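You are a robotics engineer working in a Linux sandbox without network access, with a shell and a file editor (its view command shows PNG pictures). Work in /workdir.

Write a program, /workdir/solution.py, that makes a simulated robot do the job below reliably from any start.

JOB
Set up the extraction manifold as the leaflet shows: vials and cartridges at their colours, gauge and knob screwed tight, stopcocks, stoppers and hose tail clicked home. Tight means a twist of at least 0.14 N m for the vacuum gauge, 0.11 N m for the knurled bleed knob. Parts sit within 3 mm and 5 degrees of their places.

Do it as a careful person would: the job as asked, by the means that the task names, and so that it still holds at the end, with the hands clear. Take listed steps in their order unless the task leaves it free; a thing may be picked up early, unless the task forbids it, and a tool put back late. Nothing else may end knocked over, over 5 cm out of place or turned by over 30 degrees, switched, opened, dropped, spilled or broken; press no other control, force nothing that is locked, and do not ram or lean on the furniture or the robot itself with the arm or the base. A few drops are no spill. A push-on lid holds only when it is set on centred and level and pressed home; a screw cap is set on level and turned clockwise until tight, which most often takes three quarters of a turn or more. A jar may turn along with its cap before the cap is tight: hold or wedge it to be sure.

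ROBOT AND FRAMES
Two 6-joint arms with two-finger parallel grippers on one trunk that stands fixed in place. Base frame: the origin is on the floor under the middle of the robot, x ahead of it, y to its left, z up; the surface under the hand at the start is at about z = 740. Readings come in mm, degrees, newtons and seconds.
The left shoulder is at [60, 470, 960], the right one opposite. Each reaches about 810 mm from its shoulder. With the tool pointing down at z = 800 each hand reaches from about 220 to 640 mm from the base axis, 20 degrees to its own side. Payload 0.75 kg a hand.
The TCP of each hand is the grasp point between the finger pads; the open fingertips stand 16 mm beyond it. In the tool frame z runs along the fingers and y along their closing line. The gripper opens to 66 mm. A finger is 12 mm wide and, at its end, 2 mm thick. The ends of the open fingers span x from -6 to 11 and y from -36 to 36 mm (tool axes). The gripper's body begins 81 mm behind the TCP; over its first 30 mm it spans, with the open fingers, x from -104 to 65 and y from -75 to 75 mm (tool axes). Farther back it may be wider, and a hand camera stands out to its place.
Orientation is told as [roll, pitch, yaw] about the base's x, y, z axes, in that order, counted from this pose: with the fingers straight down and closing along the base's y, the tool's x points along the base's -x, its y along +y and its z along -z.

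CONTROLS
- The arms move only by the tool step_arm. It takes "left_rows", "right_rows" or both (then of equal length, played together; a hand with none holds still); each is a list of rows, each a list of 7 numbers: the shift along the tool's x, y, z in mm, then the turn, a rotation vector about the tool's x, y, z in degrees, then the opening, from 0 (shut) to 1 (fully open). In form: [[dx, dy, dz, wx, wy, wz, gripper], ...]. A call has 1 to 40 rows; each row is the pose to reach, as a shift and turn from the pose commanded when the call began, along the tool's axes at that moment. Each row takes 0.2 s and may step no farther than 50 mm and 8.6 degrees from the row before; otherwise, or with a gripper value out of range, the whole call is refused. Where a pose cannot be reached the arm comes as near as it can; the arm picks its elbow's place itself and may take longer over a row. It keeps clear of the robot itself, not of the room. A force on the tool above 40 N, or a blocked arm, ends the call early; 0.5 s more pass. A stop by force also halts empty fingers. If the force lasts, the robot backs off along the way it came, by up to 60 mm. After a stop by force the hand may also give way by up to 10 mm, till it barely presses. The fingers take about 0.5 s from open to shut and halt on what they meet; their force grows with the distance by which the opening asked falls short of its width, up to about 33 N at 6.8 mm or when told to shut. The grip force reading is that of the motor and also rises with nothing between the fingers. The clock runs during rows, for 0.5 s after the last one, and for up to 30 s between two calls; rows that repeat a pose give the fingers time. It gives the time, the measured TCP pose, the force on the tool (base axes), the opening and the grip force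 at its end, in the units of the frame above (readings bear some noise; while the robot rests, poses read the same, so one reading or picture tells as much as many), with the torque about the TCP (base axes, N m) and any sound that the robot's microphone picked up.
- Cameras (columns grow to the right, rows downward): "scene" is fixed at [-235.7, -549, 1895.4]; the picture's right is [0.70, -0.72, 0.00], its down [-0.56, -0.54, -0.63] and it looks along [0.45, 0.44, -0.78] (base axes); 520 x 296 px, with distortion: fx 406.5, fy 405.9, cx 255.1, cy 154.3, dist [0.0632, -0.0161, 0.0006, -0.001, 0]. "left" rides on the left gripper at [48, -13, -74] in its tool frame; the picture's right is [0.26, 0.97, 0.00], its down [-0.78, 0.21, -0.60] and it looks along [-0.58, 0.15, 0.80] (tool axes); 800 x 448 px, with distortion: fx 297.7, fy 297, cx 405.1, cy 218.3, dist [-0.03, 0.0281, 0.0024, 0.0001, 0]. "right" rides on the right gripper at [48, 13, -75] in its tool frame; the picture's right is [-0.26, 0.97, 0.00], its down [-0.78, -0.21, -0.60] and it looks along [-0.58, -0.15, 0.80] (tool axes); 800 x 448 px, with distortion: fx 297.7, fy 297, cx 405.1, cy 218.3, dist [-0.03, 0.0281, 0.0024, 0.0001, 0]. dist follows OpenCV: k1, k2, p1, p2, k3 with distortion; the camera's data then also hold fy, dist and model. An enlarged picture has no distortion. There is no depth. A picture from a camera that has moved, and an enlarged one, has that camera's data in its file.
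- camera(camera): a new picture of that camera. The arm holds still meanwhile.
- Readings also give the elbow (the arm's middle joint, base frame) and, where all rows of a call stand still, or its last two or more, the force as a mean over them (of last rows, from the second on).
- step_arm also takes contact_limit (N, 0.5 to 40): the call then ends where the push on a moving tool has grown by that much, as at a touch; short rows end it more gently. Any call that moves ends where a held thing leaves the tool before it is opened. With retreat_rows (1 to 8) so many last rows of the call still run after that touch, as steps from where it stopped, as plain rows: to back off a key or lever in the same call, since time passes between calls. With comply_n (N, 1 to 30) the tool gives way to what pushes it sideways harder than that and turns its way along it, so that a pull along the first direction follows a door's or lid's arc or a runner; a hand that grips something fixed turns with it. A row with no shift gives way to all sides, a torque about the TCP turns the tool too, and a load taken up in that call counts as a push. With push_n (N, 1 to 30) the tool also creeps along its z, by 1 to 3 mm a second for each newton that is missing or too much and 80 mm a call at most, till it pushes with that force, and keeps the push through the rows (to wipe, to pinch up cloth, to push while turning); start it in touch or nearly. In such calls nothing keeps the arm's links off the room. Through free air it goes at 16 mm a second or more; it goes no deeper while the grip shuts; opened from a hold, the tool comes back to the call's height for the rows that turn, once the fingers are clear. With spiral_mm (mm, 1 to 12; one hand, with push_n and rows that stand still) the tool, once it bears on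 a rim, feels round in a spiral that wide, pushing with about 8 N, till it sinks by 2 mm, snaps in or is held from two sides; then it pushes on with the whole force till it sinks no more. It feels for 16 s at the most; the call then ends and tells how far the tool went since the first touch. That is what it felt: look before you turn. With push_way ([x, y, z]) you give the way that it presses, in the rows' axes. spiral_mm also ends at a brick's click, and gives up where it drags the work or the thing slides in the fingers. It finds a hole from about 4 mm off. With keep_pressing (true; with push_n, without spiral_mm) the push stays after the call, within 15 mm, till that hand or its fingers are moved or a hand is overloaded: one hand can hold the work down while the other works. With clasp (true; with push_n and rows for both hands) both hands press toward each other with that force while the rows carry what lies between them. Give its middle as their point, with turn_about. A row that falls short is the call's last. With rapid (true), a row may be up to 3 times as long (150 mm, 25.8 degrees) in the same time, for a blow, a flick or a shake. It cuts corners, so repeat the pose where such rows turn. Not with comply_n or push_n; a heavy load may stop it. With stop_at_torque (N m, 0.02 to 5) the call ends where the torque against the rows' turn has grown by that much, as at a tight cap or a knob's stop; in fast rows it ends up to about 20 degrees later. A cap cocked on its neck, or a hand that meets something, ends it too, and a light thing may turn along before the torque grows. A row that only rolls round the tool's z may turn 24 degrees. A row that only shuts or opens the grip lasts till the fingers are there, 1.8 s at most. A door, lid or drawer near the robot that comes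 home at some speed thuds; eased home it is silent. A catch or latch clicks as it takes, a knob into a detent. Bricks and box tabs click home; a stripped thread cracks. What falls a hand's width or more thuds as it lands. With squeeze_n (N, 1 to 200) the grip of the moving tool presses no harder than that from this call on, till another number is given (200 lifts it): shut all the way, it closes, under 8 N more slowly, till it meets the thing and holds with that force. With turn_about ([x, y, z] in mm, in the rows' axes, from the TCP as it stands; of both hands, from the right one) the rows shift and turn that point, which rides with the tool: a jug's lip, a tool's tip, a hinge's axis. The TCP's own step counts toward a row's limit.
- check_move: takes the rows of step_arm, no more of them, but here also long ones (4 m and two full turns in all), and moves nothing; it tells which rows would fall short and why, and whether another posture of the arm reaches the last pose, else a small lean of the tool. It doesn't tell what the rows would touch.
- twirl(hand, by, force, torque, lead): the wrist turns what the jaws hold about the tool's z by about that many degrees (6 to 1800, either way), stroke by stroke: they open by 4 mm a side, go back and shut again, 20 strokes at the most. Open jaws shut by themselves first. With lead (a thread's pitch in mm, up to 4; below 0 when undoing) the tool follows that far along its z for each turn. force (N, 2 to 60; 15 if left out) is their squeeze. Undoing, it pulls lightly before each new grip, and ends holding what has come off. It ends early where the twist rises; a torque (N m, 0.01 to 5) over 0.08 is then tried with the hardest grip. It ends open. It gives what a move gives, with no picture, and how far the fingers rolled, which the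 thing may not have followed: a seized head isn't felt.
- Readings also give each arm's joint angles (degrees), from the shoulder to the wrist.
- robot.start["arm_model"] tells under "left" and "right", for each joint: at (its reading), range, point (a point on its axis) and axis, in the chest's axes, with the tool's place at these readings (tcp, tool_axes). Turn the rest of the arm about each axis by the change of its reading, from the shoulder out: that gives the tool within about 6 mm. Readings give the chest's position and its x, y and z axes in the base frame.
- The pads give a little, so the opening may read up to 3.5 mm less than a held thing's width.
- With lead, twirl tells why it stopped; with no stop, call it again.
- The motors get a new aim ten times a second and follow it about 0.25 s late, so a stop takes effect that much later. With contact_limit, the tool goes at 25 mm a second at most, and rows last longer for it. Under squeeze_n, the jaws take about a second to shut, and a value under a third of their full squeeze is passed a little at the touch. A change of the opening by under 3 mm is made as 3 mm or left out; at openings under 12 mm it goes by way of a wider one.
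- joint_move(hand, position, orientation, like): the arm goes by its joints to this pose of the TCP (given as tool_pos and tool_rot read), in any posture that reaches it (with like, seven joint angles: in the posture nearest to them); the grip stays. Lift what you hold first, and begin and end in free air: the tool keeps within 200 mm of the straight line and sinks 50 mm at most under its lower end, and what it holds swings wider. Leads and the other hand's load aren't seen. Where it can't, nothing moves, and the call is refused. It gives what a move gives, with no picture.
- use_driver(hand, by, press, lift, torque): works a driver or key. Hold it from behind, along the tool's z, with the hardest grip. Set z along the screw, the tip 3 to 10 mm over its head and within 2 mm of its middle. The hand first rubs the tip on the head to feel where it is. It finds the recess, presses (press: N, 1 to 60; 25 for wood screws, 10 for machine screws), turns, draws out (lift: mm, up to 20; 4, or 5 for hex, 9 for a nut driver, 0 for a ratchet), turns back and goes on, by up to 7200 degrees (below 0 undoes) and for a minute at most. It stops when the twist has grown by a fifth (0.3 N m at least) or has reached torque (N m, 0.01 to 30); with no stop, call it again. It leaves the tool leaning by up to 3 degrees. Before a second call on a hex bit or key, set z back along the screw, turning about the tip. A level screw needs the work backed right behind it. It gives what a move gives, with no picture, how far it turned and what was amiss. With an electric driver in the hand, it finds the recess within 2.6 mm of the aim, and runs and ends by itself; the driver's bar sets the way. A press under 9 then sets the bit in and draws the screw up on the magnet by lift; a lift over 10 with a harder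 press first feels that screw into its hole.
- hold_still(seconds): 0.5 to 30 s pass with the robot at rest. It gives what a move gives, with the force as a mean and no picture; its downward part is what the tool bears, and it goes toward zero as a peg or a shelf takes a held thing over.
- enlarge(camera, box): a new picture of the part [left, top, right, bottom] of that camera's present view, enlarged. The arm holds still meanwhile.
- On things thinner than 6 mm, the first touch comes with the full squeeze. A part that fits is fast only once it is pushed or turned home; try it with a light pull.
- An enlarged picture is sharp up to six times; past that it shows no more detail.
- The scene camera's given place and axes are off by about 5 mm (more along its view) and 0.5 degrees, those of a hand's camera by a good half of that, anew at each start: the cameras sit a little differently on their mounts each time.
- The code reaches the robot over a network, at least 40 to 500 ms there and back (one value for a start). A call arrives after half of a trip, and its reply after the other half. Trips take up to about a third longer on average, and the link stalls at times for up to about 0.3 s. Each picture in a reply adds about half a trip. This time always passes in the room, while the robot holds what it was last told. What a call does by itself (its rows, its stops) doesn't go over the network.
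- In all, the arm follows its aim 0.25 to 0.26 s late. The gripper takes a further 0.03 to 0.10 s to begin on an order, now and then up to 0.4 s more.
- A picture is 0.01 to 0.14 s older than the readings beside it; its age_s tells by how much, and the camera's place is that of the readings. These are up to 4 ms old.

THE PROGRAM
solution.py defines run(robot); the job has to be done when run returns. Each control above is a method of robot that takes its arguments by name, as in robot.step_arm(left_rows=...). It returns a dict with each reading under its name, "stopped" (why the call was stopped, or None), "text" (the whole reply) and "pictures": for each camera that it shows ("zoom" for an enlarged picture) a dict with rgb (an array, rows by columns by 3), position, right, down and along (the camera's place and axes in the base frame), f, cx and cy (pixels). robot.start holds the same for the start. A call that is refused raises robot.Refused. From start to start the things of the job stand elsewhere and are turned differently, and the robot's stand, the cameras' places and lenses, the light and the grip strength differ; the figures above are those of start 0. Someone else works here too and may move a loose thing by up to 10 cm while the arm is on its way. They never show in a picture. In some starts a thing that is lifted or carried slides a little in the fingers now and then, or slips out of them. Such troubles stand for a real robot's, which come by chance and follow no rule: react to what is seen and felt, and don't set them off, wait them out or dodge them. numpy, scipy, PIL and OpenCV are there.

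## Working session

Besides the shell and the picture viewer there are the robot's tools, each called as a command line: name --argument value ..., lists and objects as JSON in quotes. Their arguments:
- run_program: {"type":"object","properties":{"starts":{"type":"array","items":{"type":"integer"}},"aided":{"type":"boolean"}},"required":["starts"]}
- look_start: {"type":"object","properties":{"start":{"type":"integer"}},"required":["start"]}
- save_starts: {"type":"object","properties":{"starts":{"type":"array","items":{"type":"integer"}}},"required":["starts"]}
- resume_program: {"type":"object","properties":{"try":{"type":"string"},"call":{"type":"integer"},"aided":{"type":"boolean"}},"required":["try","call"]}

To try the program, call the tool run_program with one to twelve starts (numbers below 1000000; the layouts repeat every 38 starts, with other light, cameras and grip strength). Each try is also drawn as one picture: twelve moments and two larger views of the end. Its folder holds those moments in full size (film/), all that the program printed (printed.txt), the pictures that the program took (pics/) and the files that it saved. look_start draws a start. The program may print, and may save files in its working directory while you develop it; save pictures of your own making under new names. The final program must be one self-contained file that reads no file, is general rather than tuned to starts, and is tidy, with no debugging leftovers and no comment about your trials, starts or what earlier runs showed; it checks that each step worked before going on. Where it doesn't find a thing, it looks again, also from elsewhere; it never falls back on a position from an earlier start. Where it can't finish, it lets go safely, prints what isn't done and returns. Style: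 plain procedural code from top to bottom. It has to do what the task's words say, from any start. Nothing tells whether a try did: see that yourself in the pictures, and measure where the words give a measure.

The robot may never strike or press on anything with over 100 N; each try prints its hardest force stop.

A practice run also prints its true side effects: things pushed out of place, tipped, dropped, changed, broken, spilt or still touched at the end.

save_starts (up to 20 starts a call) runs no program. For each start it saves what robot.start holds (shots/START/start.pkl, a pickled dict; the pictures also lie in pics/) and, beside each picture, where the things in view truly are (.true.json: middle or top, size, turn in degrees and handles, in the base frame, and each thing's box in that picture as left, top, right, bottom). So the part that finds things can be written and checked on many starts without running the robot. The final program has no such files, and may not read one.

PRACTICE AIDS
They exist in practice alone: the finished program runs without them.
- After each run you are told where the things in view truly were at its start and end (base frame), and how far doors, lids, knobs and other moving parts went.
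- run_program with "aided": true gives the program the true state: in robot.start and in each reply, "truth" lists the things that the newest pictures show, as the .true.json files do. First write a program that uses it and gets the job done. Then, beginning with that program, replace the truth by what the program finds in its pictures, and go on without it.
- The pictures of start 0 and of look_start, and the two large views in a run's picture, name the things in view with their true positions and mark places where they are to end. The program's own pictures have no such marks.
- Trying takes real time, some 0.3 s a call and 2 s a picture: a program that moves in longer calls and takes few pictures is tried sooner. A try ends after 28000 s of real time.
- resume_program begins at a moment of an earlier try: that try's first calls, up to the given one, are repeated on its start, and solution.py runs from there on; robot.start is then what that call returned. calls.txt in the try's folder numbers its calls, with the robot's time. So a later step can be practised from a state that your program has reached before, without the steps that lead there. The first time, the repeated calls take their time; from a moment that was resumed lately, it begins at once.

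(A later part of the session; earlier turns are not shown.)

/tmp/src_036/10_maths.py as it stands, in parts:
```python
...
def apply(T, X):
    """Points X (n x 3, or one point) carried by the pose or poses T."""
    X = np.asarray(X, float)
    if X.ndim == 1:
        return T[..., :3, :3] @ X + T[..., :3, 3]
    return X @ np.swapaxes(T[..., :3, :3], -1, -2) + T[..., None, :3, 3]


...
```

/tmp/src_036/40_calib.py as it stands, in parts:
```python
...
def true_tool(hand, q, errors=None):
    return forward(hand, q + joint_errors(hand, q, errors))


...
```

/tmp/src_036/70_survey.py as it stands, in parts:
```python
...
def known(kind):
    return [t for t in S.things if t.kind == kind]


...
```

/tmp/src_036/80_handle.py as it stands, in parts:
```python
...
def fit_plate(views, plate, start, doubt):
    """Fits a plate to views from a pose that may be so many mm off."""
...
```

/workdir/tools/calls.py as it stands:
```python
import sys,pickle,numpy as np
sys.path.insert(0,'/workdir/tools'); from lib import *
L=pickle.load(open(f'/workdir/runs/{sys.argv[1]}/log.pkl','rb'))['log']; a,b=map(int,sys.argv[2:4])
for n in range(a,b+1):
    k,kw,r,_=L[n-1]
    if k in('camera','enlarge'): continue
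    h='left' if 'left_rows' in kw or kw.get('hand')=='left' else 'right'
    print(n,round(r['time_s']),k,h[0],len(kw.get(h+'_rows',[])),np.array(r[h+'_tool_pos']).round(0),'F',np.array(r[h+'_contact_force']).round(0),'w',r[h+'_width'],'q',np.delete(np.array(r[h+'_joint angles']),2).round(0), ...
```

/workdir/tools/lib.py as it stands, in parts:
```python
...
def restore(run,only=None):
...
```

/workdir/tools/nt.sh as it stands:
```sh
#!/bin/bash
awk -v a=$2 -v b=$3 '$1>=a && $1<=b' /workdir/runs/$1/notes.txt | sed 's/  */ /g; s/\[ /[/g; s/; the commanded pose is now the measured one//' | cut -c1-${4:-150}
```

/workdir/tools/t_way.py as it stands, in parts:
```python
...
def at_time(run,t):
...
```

View /workdir/v/m.png

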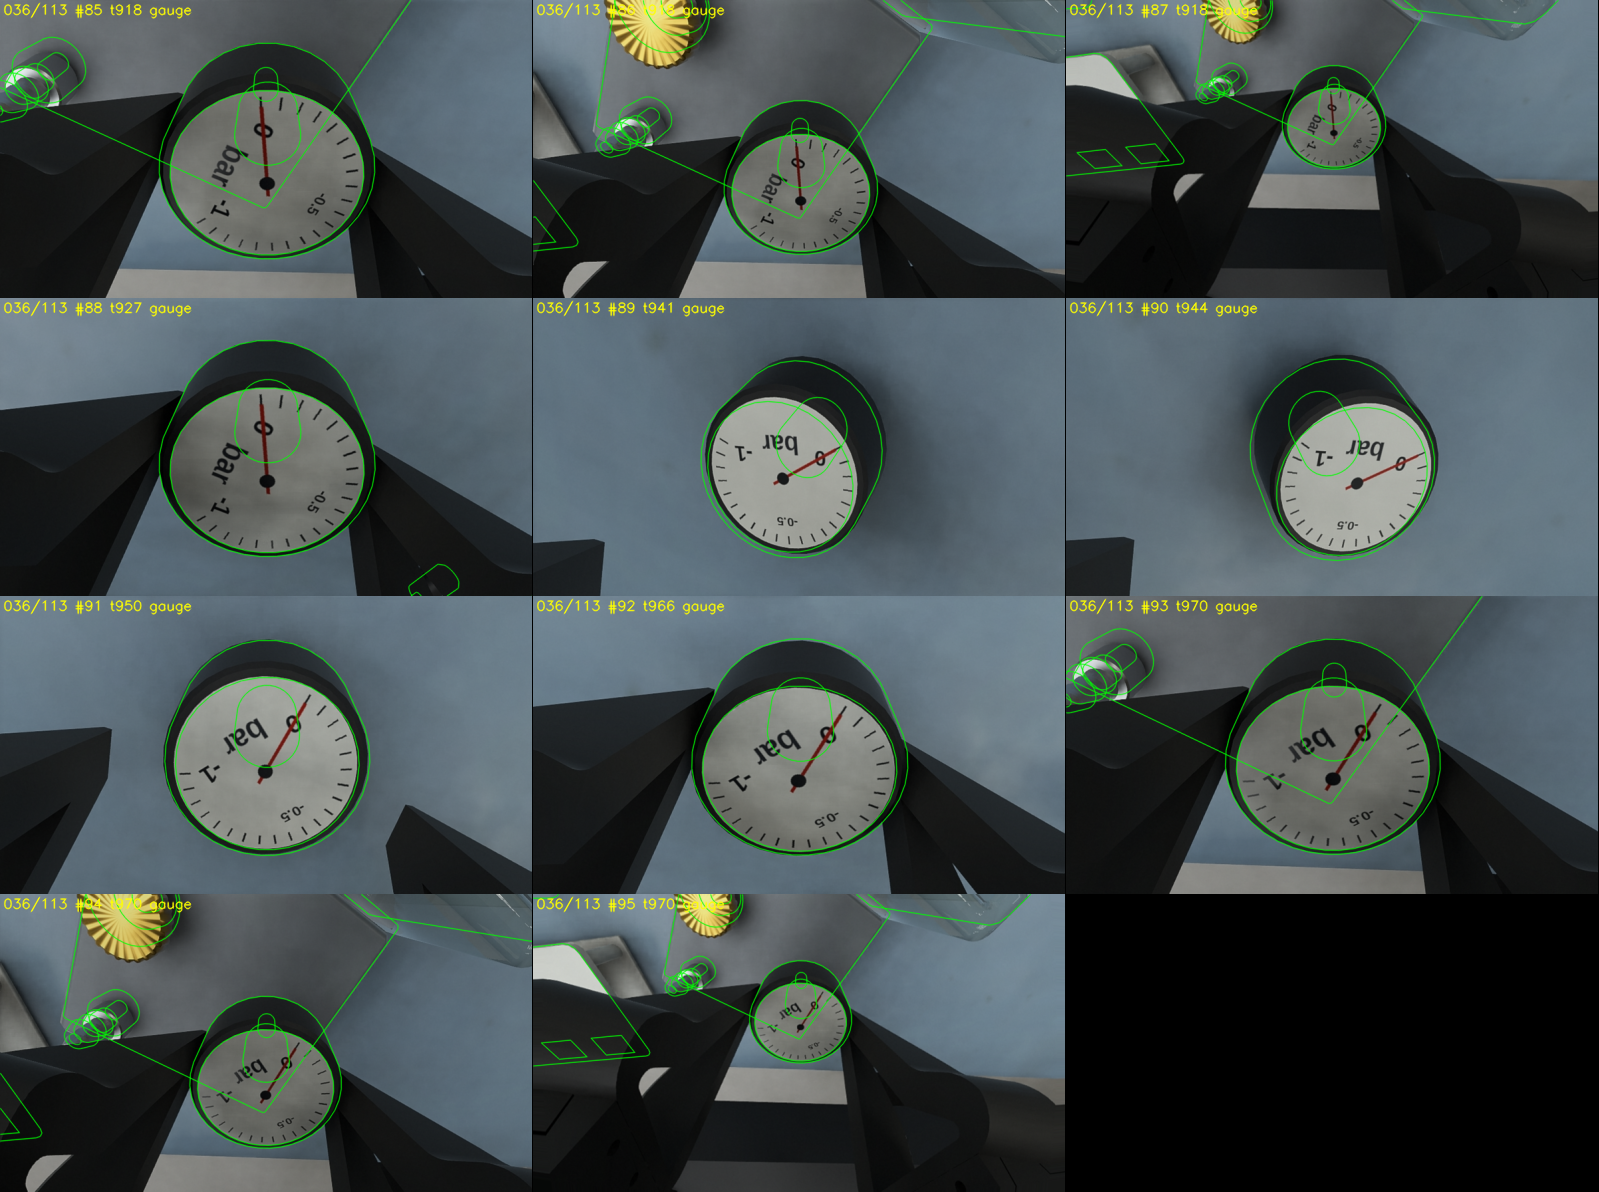

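```bash
cd /workdir; tools/nt.sh 036_start104 344 440 150 | head -50; python tools/show.py o 036_start104 t360-420
```

```text
344 inspect hose tail [303. 27. 747.] [('leaning', 0.93), ('leaning', 0.9), ('lying', 0.5)]
344 seen hose tail leaning 0.93 [304. 27. 746.] 96
344 off hose tail [-209.86 254.63 -31.44 39.59 89.46 -36.65]
344 plan hose tail left tilt -50 height 7.25 grip 2.18 take 5.61 total 10.57 direct 10.57 False
360 refit hose tail 0.68 0.74 142 [-1.8 -2.35 0.69] [0.1 -0.96 0. ] [-1. -0.01 -0.09 749.07]
365 arrive [0.55 -1.65 0.42]
367 arrive [1.27 -0.38 0.15]
369 arrive [-0.32 0.52 -0.56]
371 closed 14.40 of 16.00 6.90
372 closed 14.00 of 16.00 26.80
375 grip hose tail 0 0.77 163 [0.61 -0.07 -1.75] [0.91 -2.02 -0.69]
375 turn 3.23
385 grip hose tail 0 0.92 153 [0. -0.05 -0.1 ] [0.11 0.01 0.12]
385 plate chamber 0.76 [129] [1.04 0.22 -1.05 -0.14 0.16 0.53] sd [0.25 1.18 1.22 0.33]
391 arrive [1.04 -0.07 -0.11]
392 arrive [-0.31 0.45 0.44]
394 sink 0 [0.74 -0.56 12.12] [-6.2, 1.5, 12.7] 14.00
396 sink 5 [0.73 -0.47 12.13] [-2.9, 0.5, 10.2] 14.00
398 sink 10 [0.73 -0.61 12.04] [-2.1, 0.9, 15.6] 14.00
398 missed 12.04 [0.74 -0.56 2.52]
402 grip hose tail 0 0.90 151 [0.03 -0.01 -0.05] [0.11 -0.01 0.01]
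402 plate chamber 0.80 [107] [1.02 -0.06 -0.5 -0.07 0.09 0.53] sd [0.25 1.42 1.3 0.4 ]
408 arrive [0.85 -0.06 -0.25]
410 arrive [-0.11 0.64 0.32]
412 sink 0 [-0.01 -0.85 11.5 ] [-8.9, 2.9, 13.3] 14.00
413 sink 5 [0.09 -0.88 11.51] [-2.8, 0.9, 15.2] 14.00
415 sink 10 [0.24 -0.89 11.43] [-10.3, 2.6, 18.3] 14.00
415 missed 11.43 [-0.51 -0.35 1.9 ]
420 grip hose tail 0 0.92 151 [-0. -0.01 -0.01] [-0.5 -0.04 0.5 ]
420 plate chamber 0.79 [109] [1.35 -0.55 -0.27 -0.11 0.05 0.67] sd [0.25 1.28 1.24 0.35]
425 arrive [0.7 0.37 1.08]
427 arrive [-0.08 0.08 -0.9 ]
429 sink 0 [0.51 -0.02 10.74] [-9.2, 2.1, 6.3] 14.00
430 sink 0 [1.36 -0.26 9.6 ] [-7.9, 2.2, 10.6] 14.00
432 sink 5 [1.56 -0.27 9.5 ] [-8.2, 1.9, 9.8] 14.00
434 sink 10 [1.76 -0.29 9.3 ] [-5.5, 2.0, 15.1] 14.00
434 missed 9.30 [2.36 0.74 -0. ]
439 grip hose tail 0 0.90 152 [0.01 -0.01 -0.01] [-0.28 0.01 0.3 ]
439 plate chamber 0.78 [106] [1.41 -0.01 -0.5 -0.06 0.14 0.65] sd [0.26 1.77 1.6 0.48]
```

View /workdir/v/m.png

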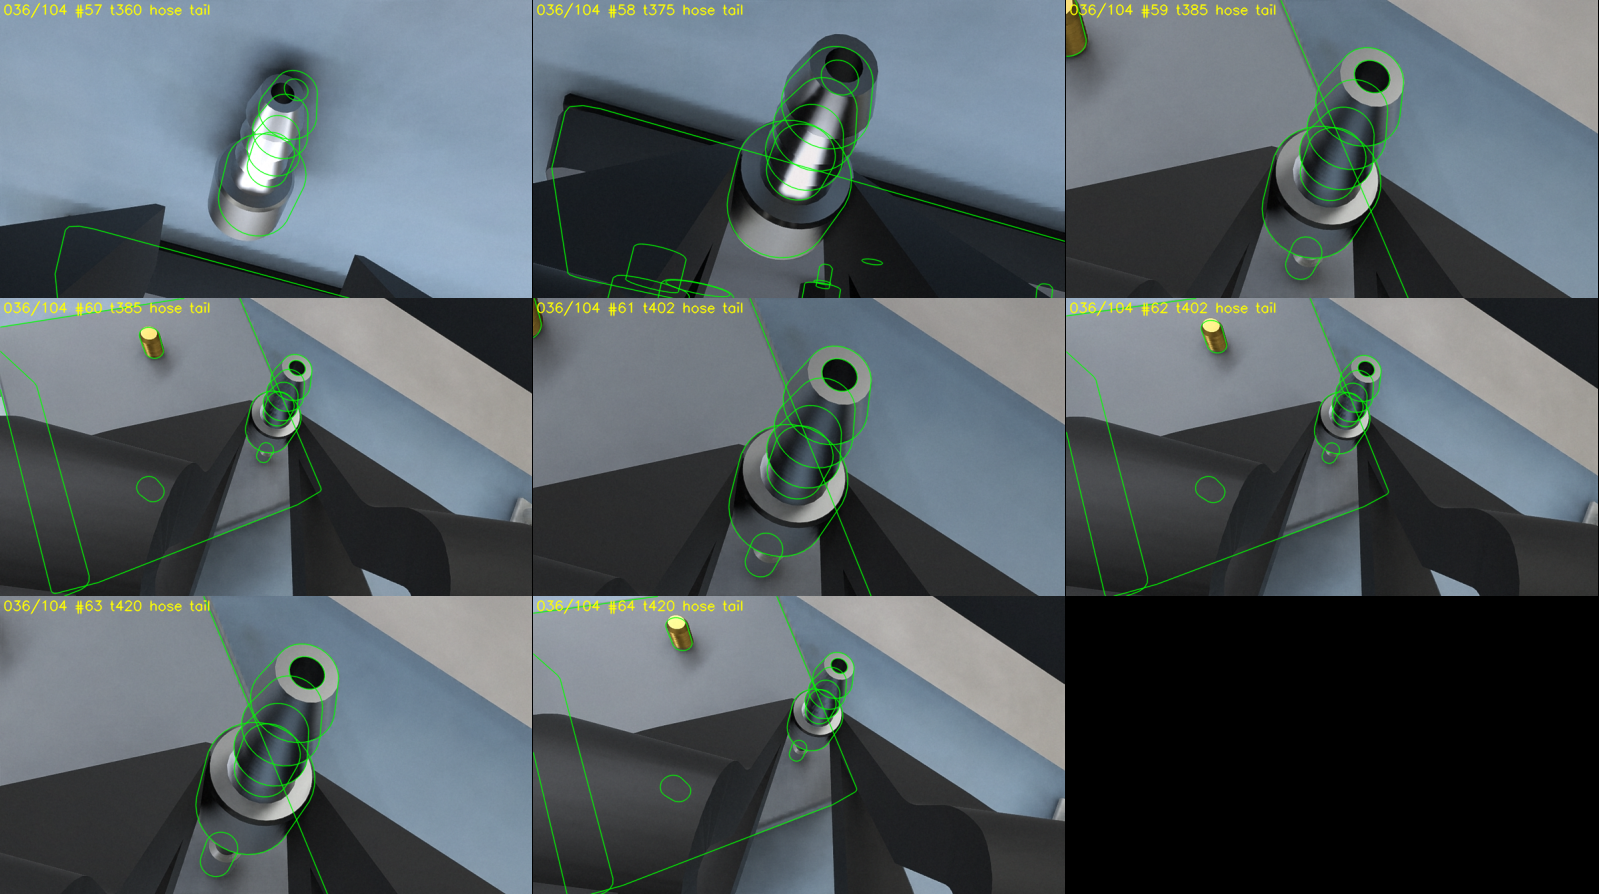

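```bash
cd /workdir; cat > /tmp/t2.py <<'EOF'
import sys; sys.path.insert(0,'/workdir/tools')
from lib import *
from t_way import at_time
D,V,v=at_time('036_start104',385)
D2,V2=restore('036_start104',[60,62,64]); 
D,V,v=at_time('036_start104',384)
ch=known('chamber')[0]; T0=ch.T
for n in (60,62,64):
    v=V2[n]; S.held[v.hand]=Record(thing=known('hose tail')[0],grip=v.held[1]); known('hose tail')[0].T=true_tool(v.hand,v.q)@v.held[1]
    for doubt in (3,5,8,12):
        f=fit_plate([v],ch,T0,doubt); st=[*STUDS['hose tail'],BLOCK_TOP]
        print(n,doubt,round(f.share,2),f.counts,apply(f.T,st)-apply(T0,st))
for v in V:
    if 300<v.t<1000 and v.n%6==0:
        T=[T for k,T in v.T.values() if k=='chamber'][0]; print(v.n,v.t,apply(T,st)-apply(T0,st),end=' | ')
EOF
python /tmp/t2.py; grep -E "sink|missed" runs/036_start104/notes.txt | awk '$1>640 && $1<990' | grep missed | cut -c1-60 | tr '\n' ';'; tools/nt.sh 036_start104 940 986 120 | grep -E "plate|sink|press"
```

```text
0   plate chamber 0.82 [128] [ 0.91  0.47 -1.35  0.13  0.11  0.46] sd [0.24 1.01 1.06 0.28]
60 3 0.82 [128] [-2.25 -0.86 -1.83]
0   plate chamber 0.83 [127] [ 0.89  0.27 -1.24  0.11  0.14  0.52] sd [0.25 1.14 1.16 0.32]
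60 5 0.83 [127] [-2.28 -0.87 -1.8 ]
0   plate chamber 0.78 [129] [ 0.93  0.39 -1.31  0.1   0.12  0.49] sd [0.25 1.17 1.22 0.32]
60 8 0.78 [129] [-2.3  -0.87 -1.82]
0   plate chamber 0.83 [129] [ 0.85  0.49 -1.38  0.1   0.11  0.47] sd [0.25 0.9  0.95 0.25]
60 12 0.83 [129] [-2.24 -0.94 -1.85]
0   plate chamber 0.79 [106] [ 0.95  0.48 -1.01  0.07 -0.03  0.38] sd [0.26 1.3  1.21 0.36]
62 3 0.79 [106] [-2.03 -0.74 -0.94]
0   plate chamber 0.80 [106] [ 0.91  0.58 -1.02  0.08 -0.02  0.36] sd [0.26 1.32 1.2  0.37]
62 5 0.8 [106] [-1.98 -0.77 -0.98]
0   plate chamber 0.78 [106] [ 0.96  0.45 -0.99  0.06 -0.03  0.39] sd [0.25 1.28 1.17 0.36]
62 8 0.78 [106] [-2.04 -0.74 -0.91]
0   plate chamber 0.78 [107] [ 0.95  0.26 -0.88  0.03 -0.01  0.45] sd [0.25 1.22 1.12 0.34]
62 12 0.78 [107] [-2.09 -0.74 -0.86]
0   plate chamber 0.81 [110] [ 1.25 -0.14 -0.64  0.05 -0.01  0.56] sd [0.26 1.45 1.36 0.4 ]
64 3 0.81 [110] [-2.37 -0.52 -0.62]
0   plate chamber 0.82 [110] [ 1.29 -0.54 -0.46  0.05  0.01  0.67] sd [0.26 1.41 1.35 0.39]
64 5 0.82 [110] [-2.46 -0.45 -0.53]
0   plate chamber 0.81 [110] [ 1.33 -0.65 -0.43  0.06  0.01  0.7 ] sd [0.26 1.4  1.39 0.38]
64 8 0.81 [110] [-2.5  -0.41 -0.5 ]
0   plate chamber 0.79 [109] [ 1.33 -0.62 -0.43  0.06  0.01  0.69] sd [0.25 1.23 1.14 0.34]
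64 12 0.79 [109] [-2.48 -0.41 -0.49]
54 337.0 [0. 0. 0.] | 60 385.1 [0. 0. 0.] | 66 439.1 [0. 0. 0.] | 72 487.4 [0. 0. 0.] | 78 538.1 [0. 0. 0.] | 84 622.2 [-0.74  0.05  0.71] | 90 680.5 [-0.74  0.05  0.71] | 96 748.7 [-0.74  0.05  0.71] | 102 814.0 [-0.74  0.05  0.71] | 108 861.9 [-0.74  0.05  0.71] | 114 927.8 [-2.78 -0.9  -0.54] | 120 994.4 [-1.93 -0.41 -0.3 ] | 675   missed 4.74 [ 1.98  0.51 -3.61];701   missed 4.96 [ 1.97  0.23 -3.89];722   missed 4.61 [ 1.59  0.14 -4.54];743   missed 4.64 [ 1.7   0.38 -4.25];766   missed 4.85 [ 1.99  0.55 -4.18];781   missed 8.95 [0.7  0.53 0.49];808   missed 5.24 [ 1.95  0.09 -3.79];824   missed 11.12 [-0.15 -1.14  1.59];840   missed 10.92 [-2.65 -0.58  1.5 ];857   missed 11.42 [ 0.2  -0.44  1.82];872   missed 11.12 [-0.98  0.25  1.62];887   missed 10.52 [-0.49 -0.81  1.41];957 plate chamber 0.72 [168] [-0. 1.1 -0.12 -0.14 -0.08 -0.58] sd [0.24 0.63 0.67 0.17]
968 sink 0 [0.79 -0.9 10.44] [-0.4, 2.4, 8.1] 14.00
970 sink 0 [1.71 0.28 5.87] [0.5, 2.4, 5.1] 14.00
971 sink 0 [1.49 0.66 3.98] [-0.2, 2.0, 5.3] 14.00
973 sink 0 [1.58 0.55 3.58] [-2.3, 1.9, 5.9] 14.00
974 sink 5 [2.3 0.52 2.79] [-7.1, 3.7, 9.5] 14.00
976 press 14 [0.3 0.28 -0.52] [-2.4, 1.5, 17.5] 14.00
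978 press 19 [0.39 0.46 -0.91] [0.8, 0.9, 23.4] 14.00
980 press 23 [0.59 0.23 -1.72] [-4.8, 1.1, 27.3] 14.00
```

```bash
cd /workdir; grep -E "slide|slid |wall|force on|!!" runs/036_start79/notes.txt | awk '$1<1380' | cut -c1-230; python tools/calls.py 036_start79 504 509 | cut -c1-150;  python tools/calls.py 036_start79 521 526 | cut -c1-150
```

```text
326 slide 6.26 0.00 1192 ('left', array([-47., -51., 114.]), np.float64(4.860827943405572), array([-109.04,   -0.05,   -0.  ,    0.  ,    0.  ,  -18.69]))
354   wall 7.70
369   slid [12.51  3.65 -1.24  0.27 -0.15  3.29]
369 slide 2.28 1.98 0 None
1164 slide 127.61 1.98 1426 ('left', array([116.,  23., 114.]), np.float64(4.233430637157536), array([63.41, 36.33,  0.  , -0.  , -0.  ,  5.06]))
1183   wall 7.70
1187    >> 507 step_arm stopped in row 15 (left hand): the force on the tool passed its limit at 40 N (the readings are from after the stop); the commanded pose is now the measured one
1203   slid [-29.08  -7.     0.06   0.12  -0.22  -1.62]
1203 slide 78.79 1.16 627 ('left', array([116.,  23., 114.]), np.float64(2.1568543535602815), array([29.63,  4.16,  0.  , -0.  , -0.  , -3.23]))
1218   wall 7.70
1220    >> 524 step_arm stopped in row 6 (left hand): the force on the tool passed its limit at 40 N (the readings are from after the stop); the commanded pose is now the measured one
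1229   slid [-28.53  -6.13   1.15  -0.09  -0.01   3.2 ]
1229 slide 76.24 1.12 570 ('left', array([ 43., -51., 114.]), np.float64(1.8653872539840886), array([29.1 , -9.18,  0.  ,  0.  , -0.  ,  7.01]))
1242   wall 7.70
1254   slid [-15.93   5.36  -0.65  -0.03   0.12  -1.59]
1254 slide 63.03 0.90 364 ('left', array([ -2., -51., 114.]), np.float64(1.8057094580256237), array([ 17.21, -10.11,  -0.  ,   0.  ,   0.  ,   5.65]))
1266   wall 7.70
1277   slid [-14.63   7.61  -1.43   0.01  -0.06  -4.37]
1277 slide 61.81 0.88 333 ('left', array([116.,  -5., 113.]), np.float64(2.0153314070705832), array([22.47, -1.47,  0.  ,  0.  , -0.  ,  0.17]))
1297   wall 7.70
1299    >> 560 step_arm stopped in row 7 (left hand): the force on the tool passed its limit at 40 N (the readings are from after the stop); the commanded pose is now the measured one
1307   slid [-20.49   4.44   1.55  -0.03   0.03  -0.5 ]
1307 slide 60.55 0.86 371 ('left', array([ 47., -51., 114.]), np.float64(1.7607833701181845), array([13.33, -8.35,  0.  , -0.  , -0.  ,  3.04]))
1325   wall 7.70
1341   slid [-13.39   2.98  -1.04   0.26   0.2   -1.88]
1341 slide 62.64 0.89 377 ('left', array([-116.,   26.,  114.]), np.float64(1.8424463970528575), array([18.31,  3.77,  0.  ,  0.  , -0.  , -2.9 ]))
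1347 slide 62.64 0.89 357 ('left', array([-116.,   26.,  114.]), np.float64(2.0330123765910946), array([13.52,  2.31,  0.  ,  0.  , -0.  , -2.33]))
1366   wall 7.70
1377   slid [-15.42   2.17   1.33   0.06  -0.16   0.15]
504 1180 step_arm l 11 [484. 103. 854.] F [ 10. -10.   0.] w 27.6 q [42. 39. 73. -4. 55. 33.] 
505 1182 step_arm l 5 [481. 103. 855.] F [ 3. -2. -2.] w 27.6 q [42. 38. 74. -4. 55. 33.] 
506 1183 step_arm l 1 [481. 103. 855.] F [-0. -1. -0.] w 7.7 q [42. 38. 74. -4. 55. 33.] 
507 1187 step_arm l 23 [505.  64. 854.] F [ 20. -20.   3.] w 7.9 q [44. 50. 52. -5. 66. 37.] stopped in row 15 (left hand):
508 1188 step_arm l 2 [505.  64. 854.] F [ 20. -18.   3.] w 7.9 q [44. 49. 52. -5. 66. 37.] 
509 1189 step_arm l 1 [503.  65. 852.] F [ 10. -11.  -0.] w 28.1 q [44. 49. 53. -5. 66. 37.] 
521 1215 step_arm l 11 [506.  64. 863.] F [ 9. -9.  2.] w 28.1 q [44. 48. 54. -5. 64. 37.] 
522 1217 step_arm l 7 [503.  63. 854.] F [ 13. -11.   1.] w 28.1 q [44. 48. 55. -5. 64. 37.] 
523 1218 step_arm l 1 [503.  64. 854.] F [11. -9.  2.] w 7.7 q [44. 48. 55. -5. 64. 37.] 
524 1220 step_arm l 12 [504.  62. 854.] F [ 16. -16.   6.] w 7.9 q [44. 50. 52. -4. 67. 37.] stopped in row 6 (left hand): 
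525 1221 step_arm l 2 [504.  62. 854.] F [ 8. -8.  2.] w 7.9 q [44. 50. 52. -4. 67. 37.] 
526 1222 step_arm l 1 [504.  62. 854.] F [ 9. -8.  1.] w 27.8 q [44. 50. 52. -4. 67. 37.] 
```

View /workdir/runs/036_start79/film.png

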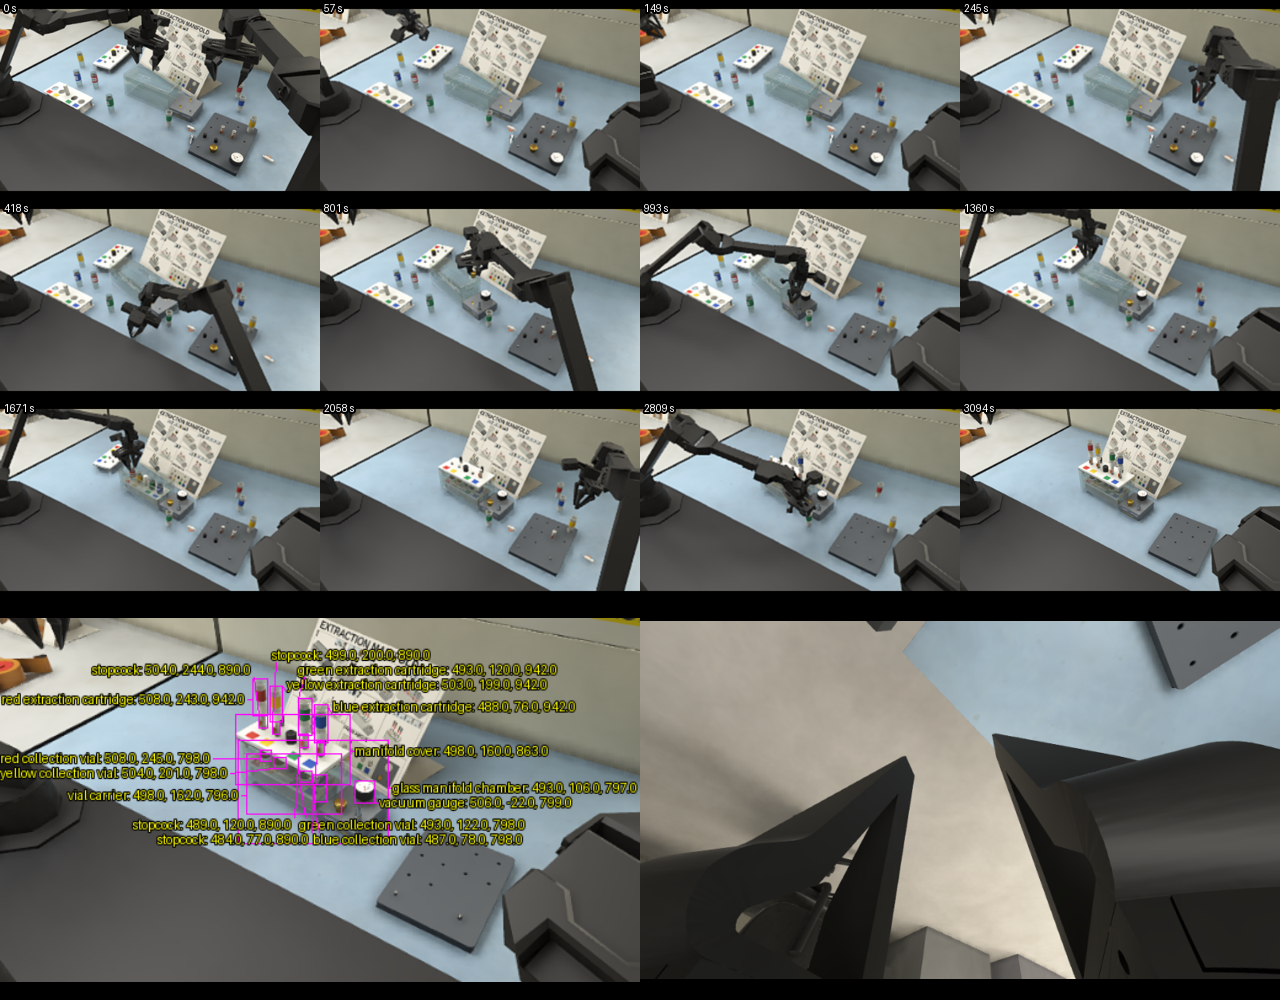

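```bash
cd /workdir; ls; wc -l src/*; cat tools/ed.py; cat solution.py
```

```text
cal1.pkl
notes.txt
pics
runs
shots
solution.py
src
start0
tools
v
    15 src/00_head.py
   162 src/10_maths.py
   158 src/20_shapes.py
   247 src/30_views.py
   103 src/40_calib.py
   237 src/50_find.py
   187 src/60_move.py
   183 src/65_room.py
   261 src/70_survey.py
   164 src/72_parts.py
   245 src/75_grips.py
   498 src/80_handle.py
    93 src/85_slide.py
   374 src/90_job.py
  2927 total
def sub(p,*pairs):
    p='/workdir/'+p; s=open(p).read()
    for a,b in pairs:
        assert s.count(a)>=1,(p,a)
        s=s.replace(a,b)
    open(p,'w').write(s)
def swap(p,start,end,new):
    p='/workdir/'+p; s=open(p).read(); i=s.index(start); j=s.index(end,i+1) if end else len(s)
    open(p,'w').write(s[:i]+new+s[j:])
import sys; sys.path.insert(0,'/workdir/tools')
from live import *
@guarded
def run(robot):
    LIMIT[0]=4200
    if MOCK: warm(robot,"W")
    else: begin(robot); survey(); save_warm()
    undone=[]
    try: do_steps(undone)
    except Trouble as t: print("STOP",t,undone); note("!! STOP",t)
    clear_hands()
```

```bash
cd /workdir; cat src/72_parts.py
```

```text
# ------------------------------------------------------------------ keeping track of the parts

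SEARCH_ORDER = ["gauge", "knob", "cartridge", "vial", "stopcock", "stopper", "hose tail"]
ZONES = {"left": [(330, 260), (500, 300), (480, 520), (300, 720), (480, 740)],
         "right": [(300, -60), (470, 0), (620, -60), (620, -270), (460, -330), (290, -310)]}


def parked(hand):
    return norm(tool(hand)[:3, 3] - PARKING[hand]) < 40


def activate(hand):
    """Gets the other arm out of the way."""
    if not parked(OTHER[hand]):
        park(OTHER[hand])


def nearest_hand(point):
    """The hand that is at work, if it can look at the point closely; else the nearer one."""
    distance = {h: norm((point - SHOULDER[h])[:2]) + 90 * parked(h) for h in HANDS}
    return min(HANDS, key=distance.get)


def overlook(hand, spots, distances=(300, 380)):
    activate(hand)
    views = []
    for spot in spots:
        view = view_point(hand, np.array([*spot, TABLE + 30]), distances, 1.8, [v.sight for v in views[-2:]], 55, S.things, 42)
        views += [view] if view else []
    return views


def close_views(point, count=2, zoom=3.5, but=(), distances=(170, 240), best=25):
    first = nearest_hand(point)
    for hand in (first, OTHER[first]):
        activate(hand)
        views = []
        for _ in range(count):
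            view = view_point(hand, point, distances, zoom, [v.sight for v in views], 62, but, best)
            views += [view] if view else []
        if views:
            return views
    return []


def find_leaflet(views):
    """Puts the leaflet's stand among the things to keep clear of."""
    probes = [(stuff, weight, z + TABLE, points) for stuff, weight, z, points in PATTERNS["leaflet"]]
    fits = []
    for x, y, yaw, _ in vote(views, probes, np.array([[560, -300], [880, 560.]]), 5, np.arange(-130, -49, 3) * DEG, 3, 40):
        T = level(x, y, TABLE + 132.3, yaw) @ pose(LEAFLET_LEAN)
        fits.append(fit_shape(views, [camera_of(v) for v in views], SHAPES["leaflet"], T, spread(T, [25, 25, 2], [1, 1, 5]), (30, 16, 8, 4, 3), 3))
    best = max(fits, key=lambda f: f.share * f.counts.sum() ** .3)
    note("leaflet", best.share, best.counts, best.T[:3, 3], best.T[:3, 2])
    if best.share > .4:
        S.things.append(new_thing("leaflet"))
        S.things[-1].T = best.T
    return best.share > .4


def table_top(views):
    """A map of the bench, in cells of 4 mm, that tells where the table's top is."""
    looks = (layer_map(views, "table", TABLE, BENCH[0], 4, (175, 378))[0] > .5).astype(np.uint8)
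    _, labels, areas, _ = cv2.connectedComponentsWithStats(cv2.morphologyEx(looks, cv2.MORPH_OPEN, np.ones((5, 5), np.uint8)))
    large = (areas[labels, 4] > 600) & (labels > 0)
    return cv2.fillConvexPoly(0 * looks, cv2.convexHull(cv2.findNonZero(large.astype(np.uint8))), 1)


def take_fit(thing, fit):
    thing.T, thing.mode, thing.handle_seen = fit.T, fit.mode, getattr(fit, "handle_seen", False)
    note("seen", thing.kind, fit.mode and fit.mode.name, fit.rating, middle_of(thing).round(), round(angle_between(fit.T[:3, 2], EZ) / DEG))


def inspect(kind, point, everywhere, thing=None):
    """The fit of a part to close views of a place, or None if it isn't there; thing is the part as it was last known."""
    tall, but = HEIGHT[kind] > 50, [thing] * bool(thing)
    views = close_views(point, 2, 2.2 if tall else 3.5, but, best=52 if tall and point[2] > TABLE + 35 else 30)
    if not views:
        return None
    fits = seek_part(kind, views, point[:2] + [[-36], [36]], but, everywhere, 2)
    if thing:
        fit = fit_part(kind, thing.T, [masked(v, things_before(v, thing)) for v in views], (5, 5, 3), (5, 5, 15))
        fit.mode, fit.rating = thing.mode, fit.rating + .02
        fits = sorted(fits + [fit], key=lambda f: -f.rating)
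    note("  inspect", kind, point.round(), [(f.mode and f.mode.name, round(float(f.rating), 2)) for f in fits[:3]])
    return fits[0] if fits and fits[0].rating > .48 else None


def missing():
    kinds = sorted(RESTS, key=lambda kind: SEARCH_ORDER.index(family(kind)))
    return [kind for kind in kinds if len(known(kind)) < PART_COUNTS[kind]]


def collect_parts(views, region, sure, everywhere=False):
    """Adds the missing parts that the views show; fits that are rated under sure get a close look."""
    maps, doubtful = {}, []

    def vacant(fit):
        middle = apply(fit.T, [0, 0, HEIGHT[fit.kind] / 2])
        return fit.kind in missing() and not any(within(t, middle[:2], 3) for t in S.things if t.kind in RESTS)

    def add(fit, kind):
        S.things.append(new_thing(kind))
        take_fit(S.things[-1], fit)

    for kind in missing():
        for fit in seek_part(kind, views, region, everywhere=everywhere, tries=4 + PART_COUNTS[kind], maps=maps):
            fit.kind = kind
            if fit.rating > sure and vacant(fit):
                add(fit, kind)
            elif fit.rating > .17:
                doubtful.append(fit)
    tried = []
    for fit in sorted(doubtful, key=lambda f: -f.rating):
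        point = apply(fit.T, [0, 0, HEIGHT[fit.kind] / 2])
        earlier = [p for kind, p in tried if kind == fit.kind]
        if vacant(fit) and len(earlier) < 2 + PART_COUNTS[fit.kind] and all(norm(p - point) > 25 for p in earlier):
            tried.append((fit.kind, point))
            closer = inspect(fit.kind, point, everywhere)
            if closer:
                add(closer, fit.kind)


def search(near=None):
    """Looks for the missing parts: first near a place, then all over the bench."""
    for attempt in range(0 if near is not None else 2, 5):
        if not missing():
            return
        if attempt < 2:
            size = 130 + 110 * attempt
            spots = near[:2] + CIRCLE[S.random.integers(9)::12 - 3 * attempt] * size * .5
            views, region = overlook(nearest_hand(near), spots, (260, 340)), np.clip(near[:2] + [[-size], [size]], *BENCH)
        else:
            views = [v for h in HANDS for v in overlook(h, ZONES[h] + S.random.normal(0, 35, (len(ZONES[h]), 2)), (260, 340))]
            region = BENCH
        collect_parts(views, region, .7, near is not None and attempt != 2)


def survey():
    """Finds all things, and learns on the way where the hands and cameras truly are."""
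    find_plates()
    far_views = []
    for hand, count in (("left", 12), ("right", 10)):
        activate(hand)
        calibrate_arm(hand, count)
        S.views += overlook(hand, ZONES[hand])
        for y in (110 * SIDE[hand], 280 * SIDE[hand]):
            far_views.append(view_point(hand, np.array([700., 170 + y, 880]), (380, 480), 1, steepest=75, but=S.unknown))
    link_arms()
    S.calibrated = True
    recalibrate()
    link_arms()
    if find_leaflet([v for v in far_views if v]):
        S.unknown[0].shape.pop()
    S.unknown[0].shape[0] = block(700, 2000, 0, TABLE + 95, (540, 0))
    S.table_top = table_top(S.views)
    collect_parts(S.views, BENCH, .66)
    S.views = []
    search()
    if not missing():
        S.unknown[0].shape.pop(0)
        S.unknown = [t for t in S.unknown if t.shape]
```

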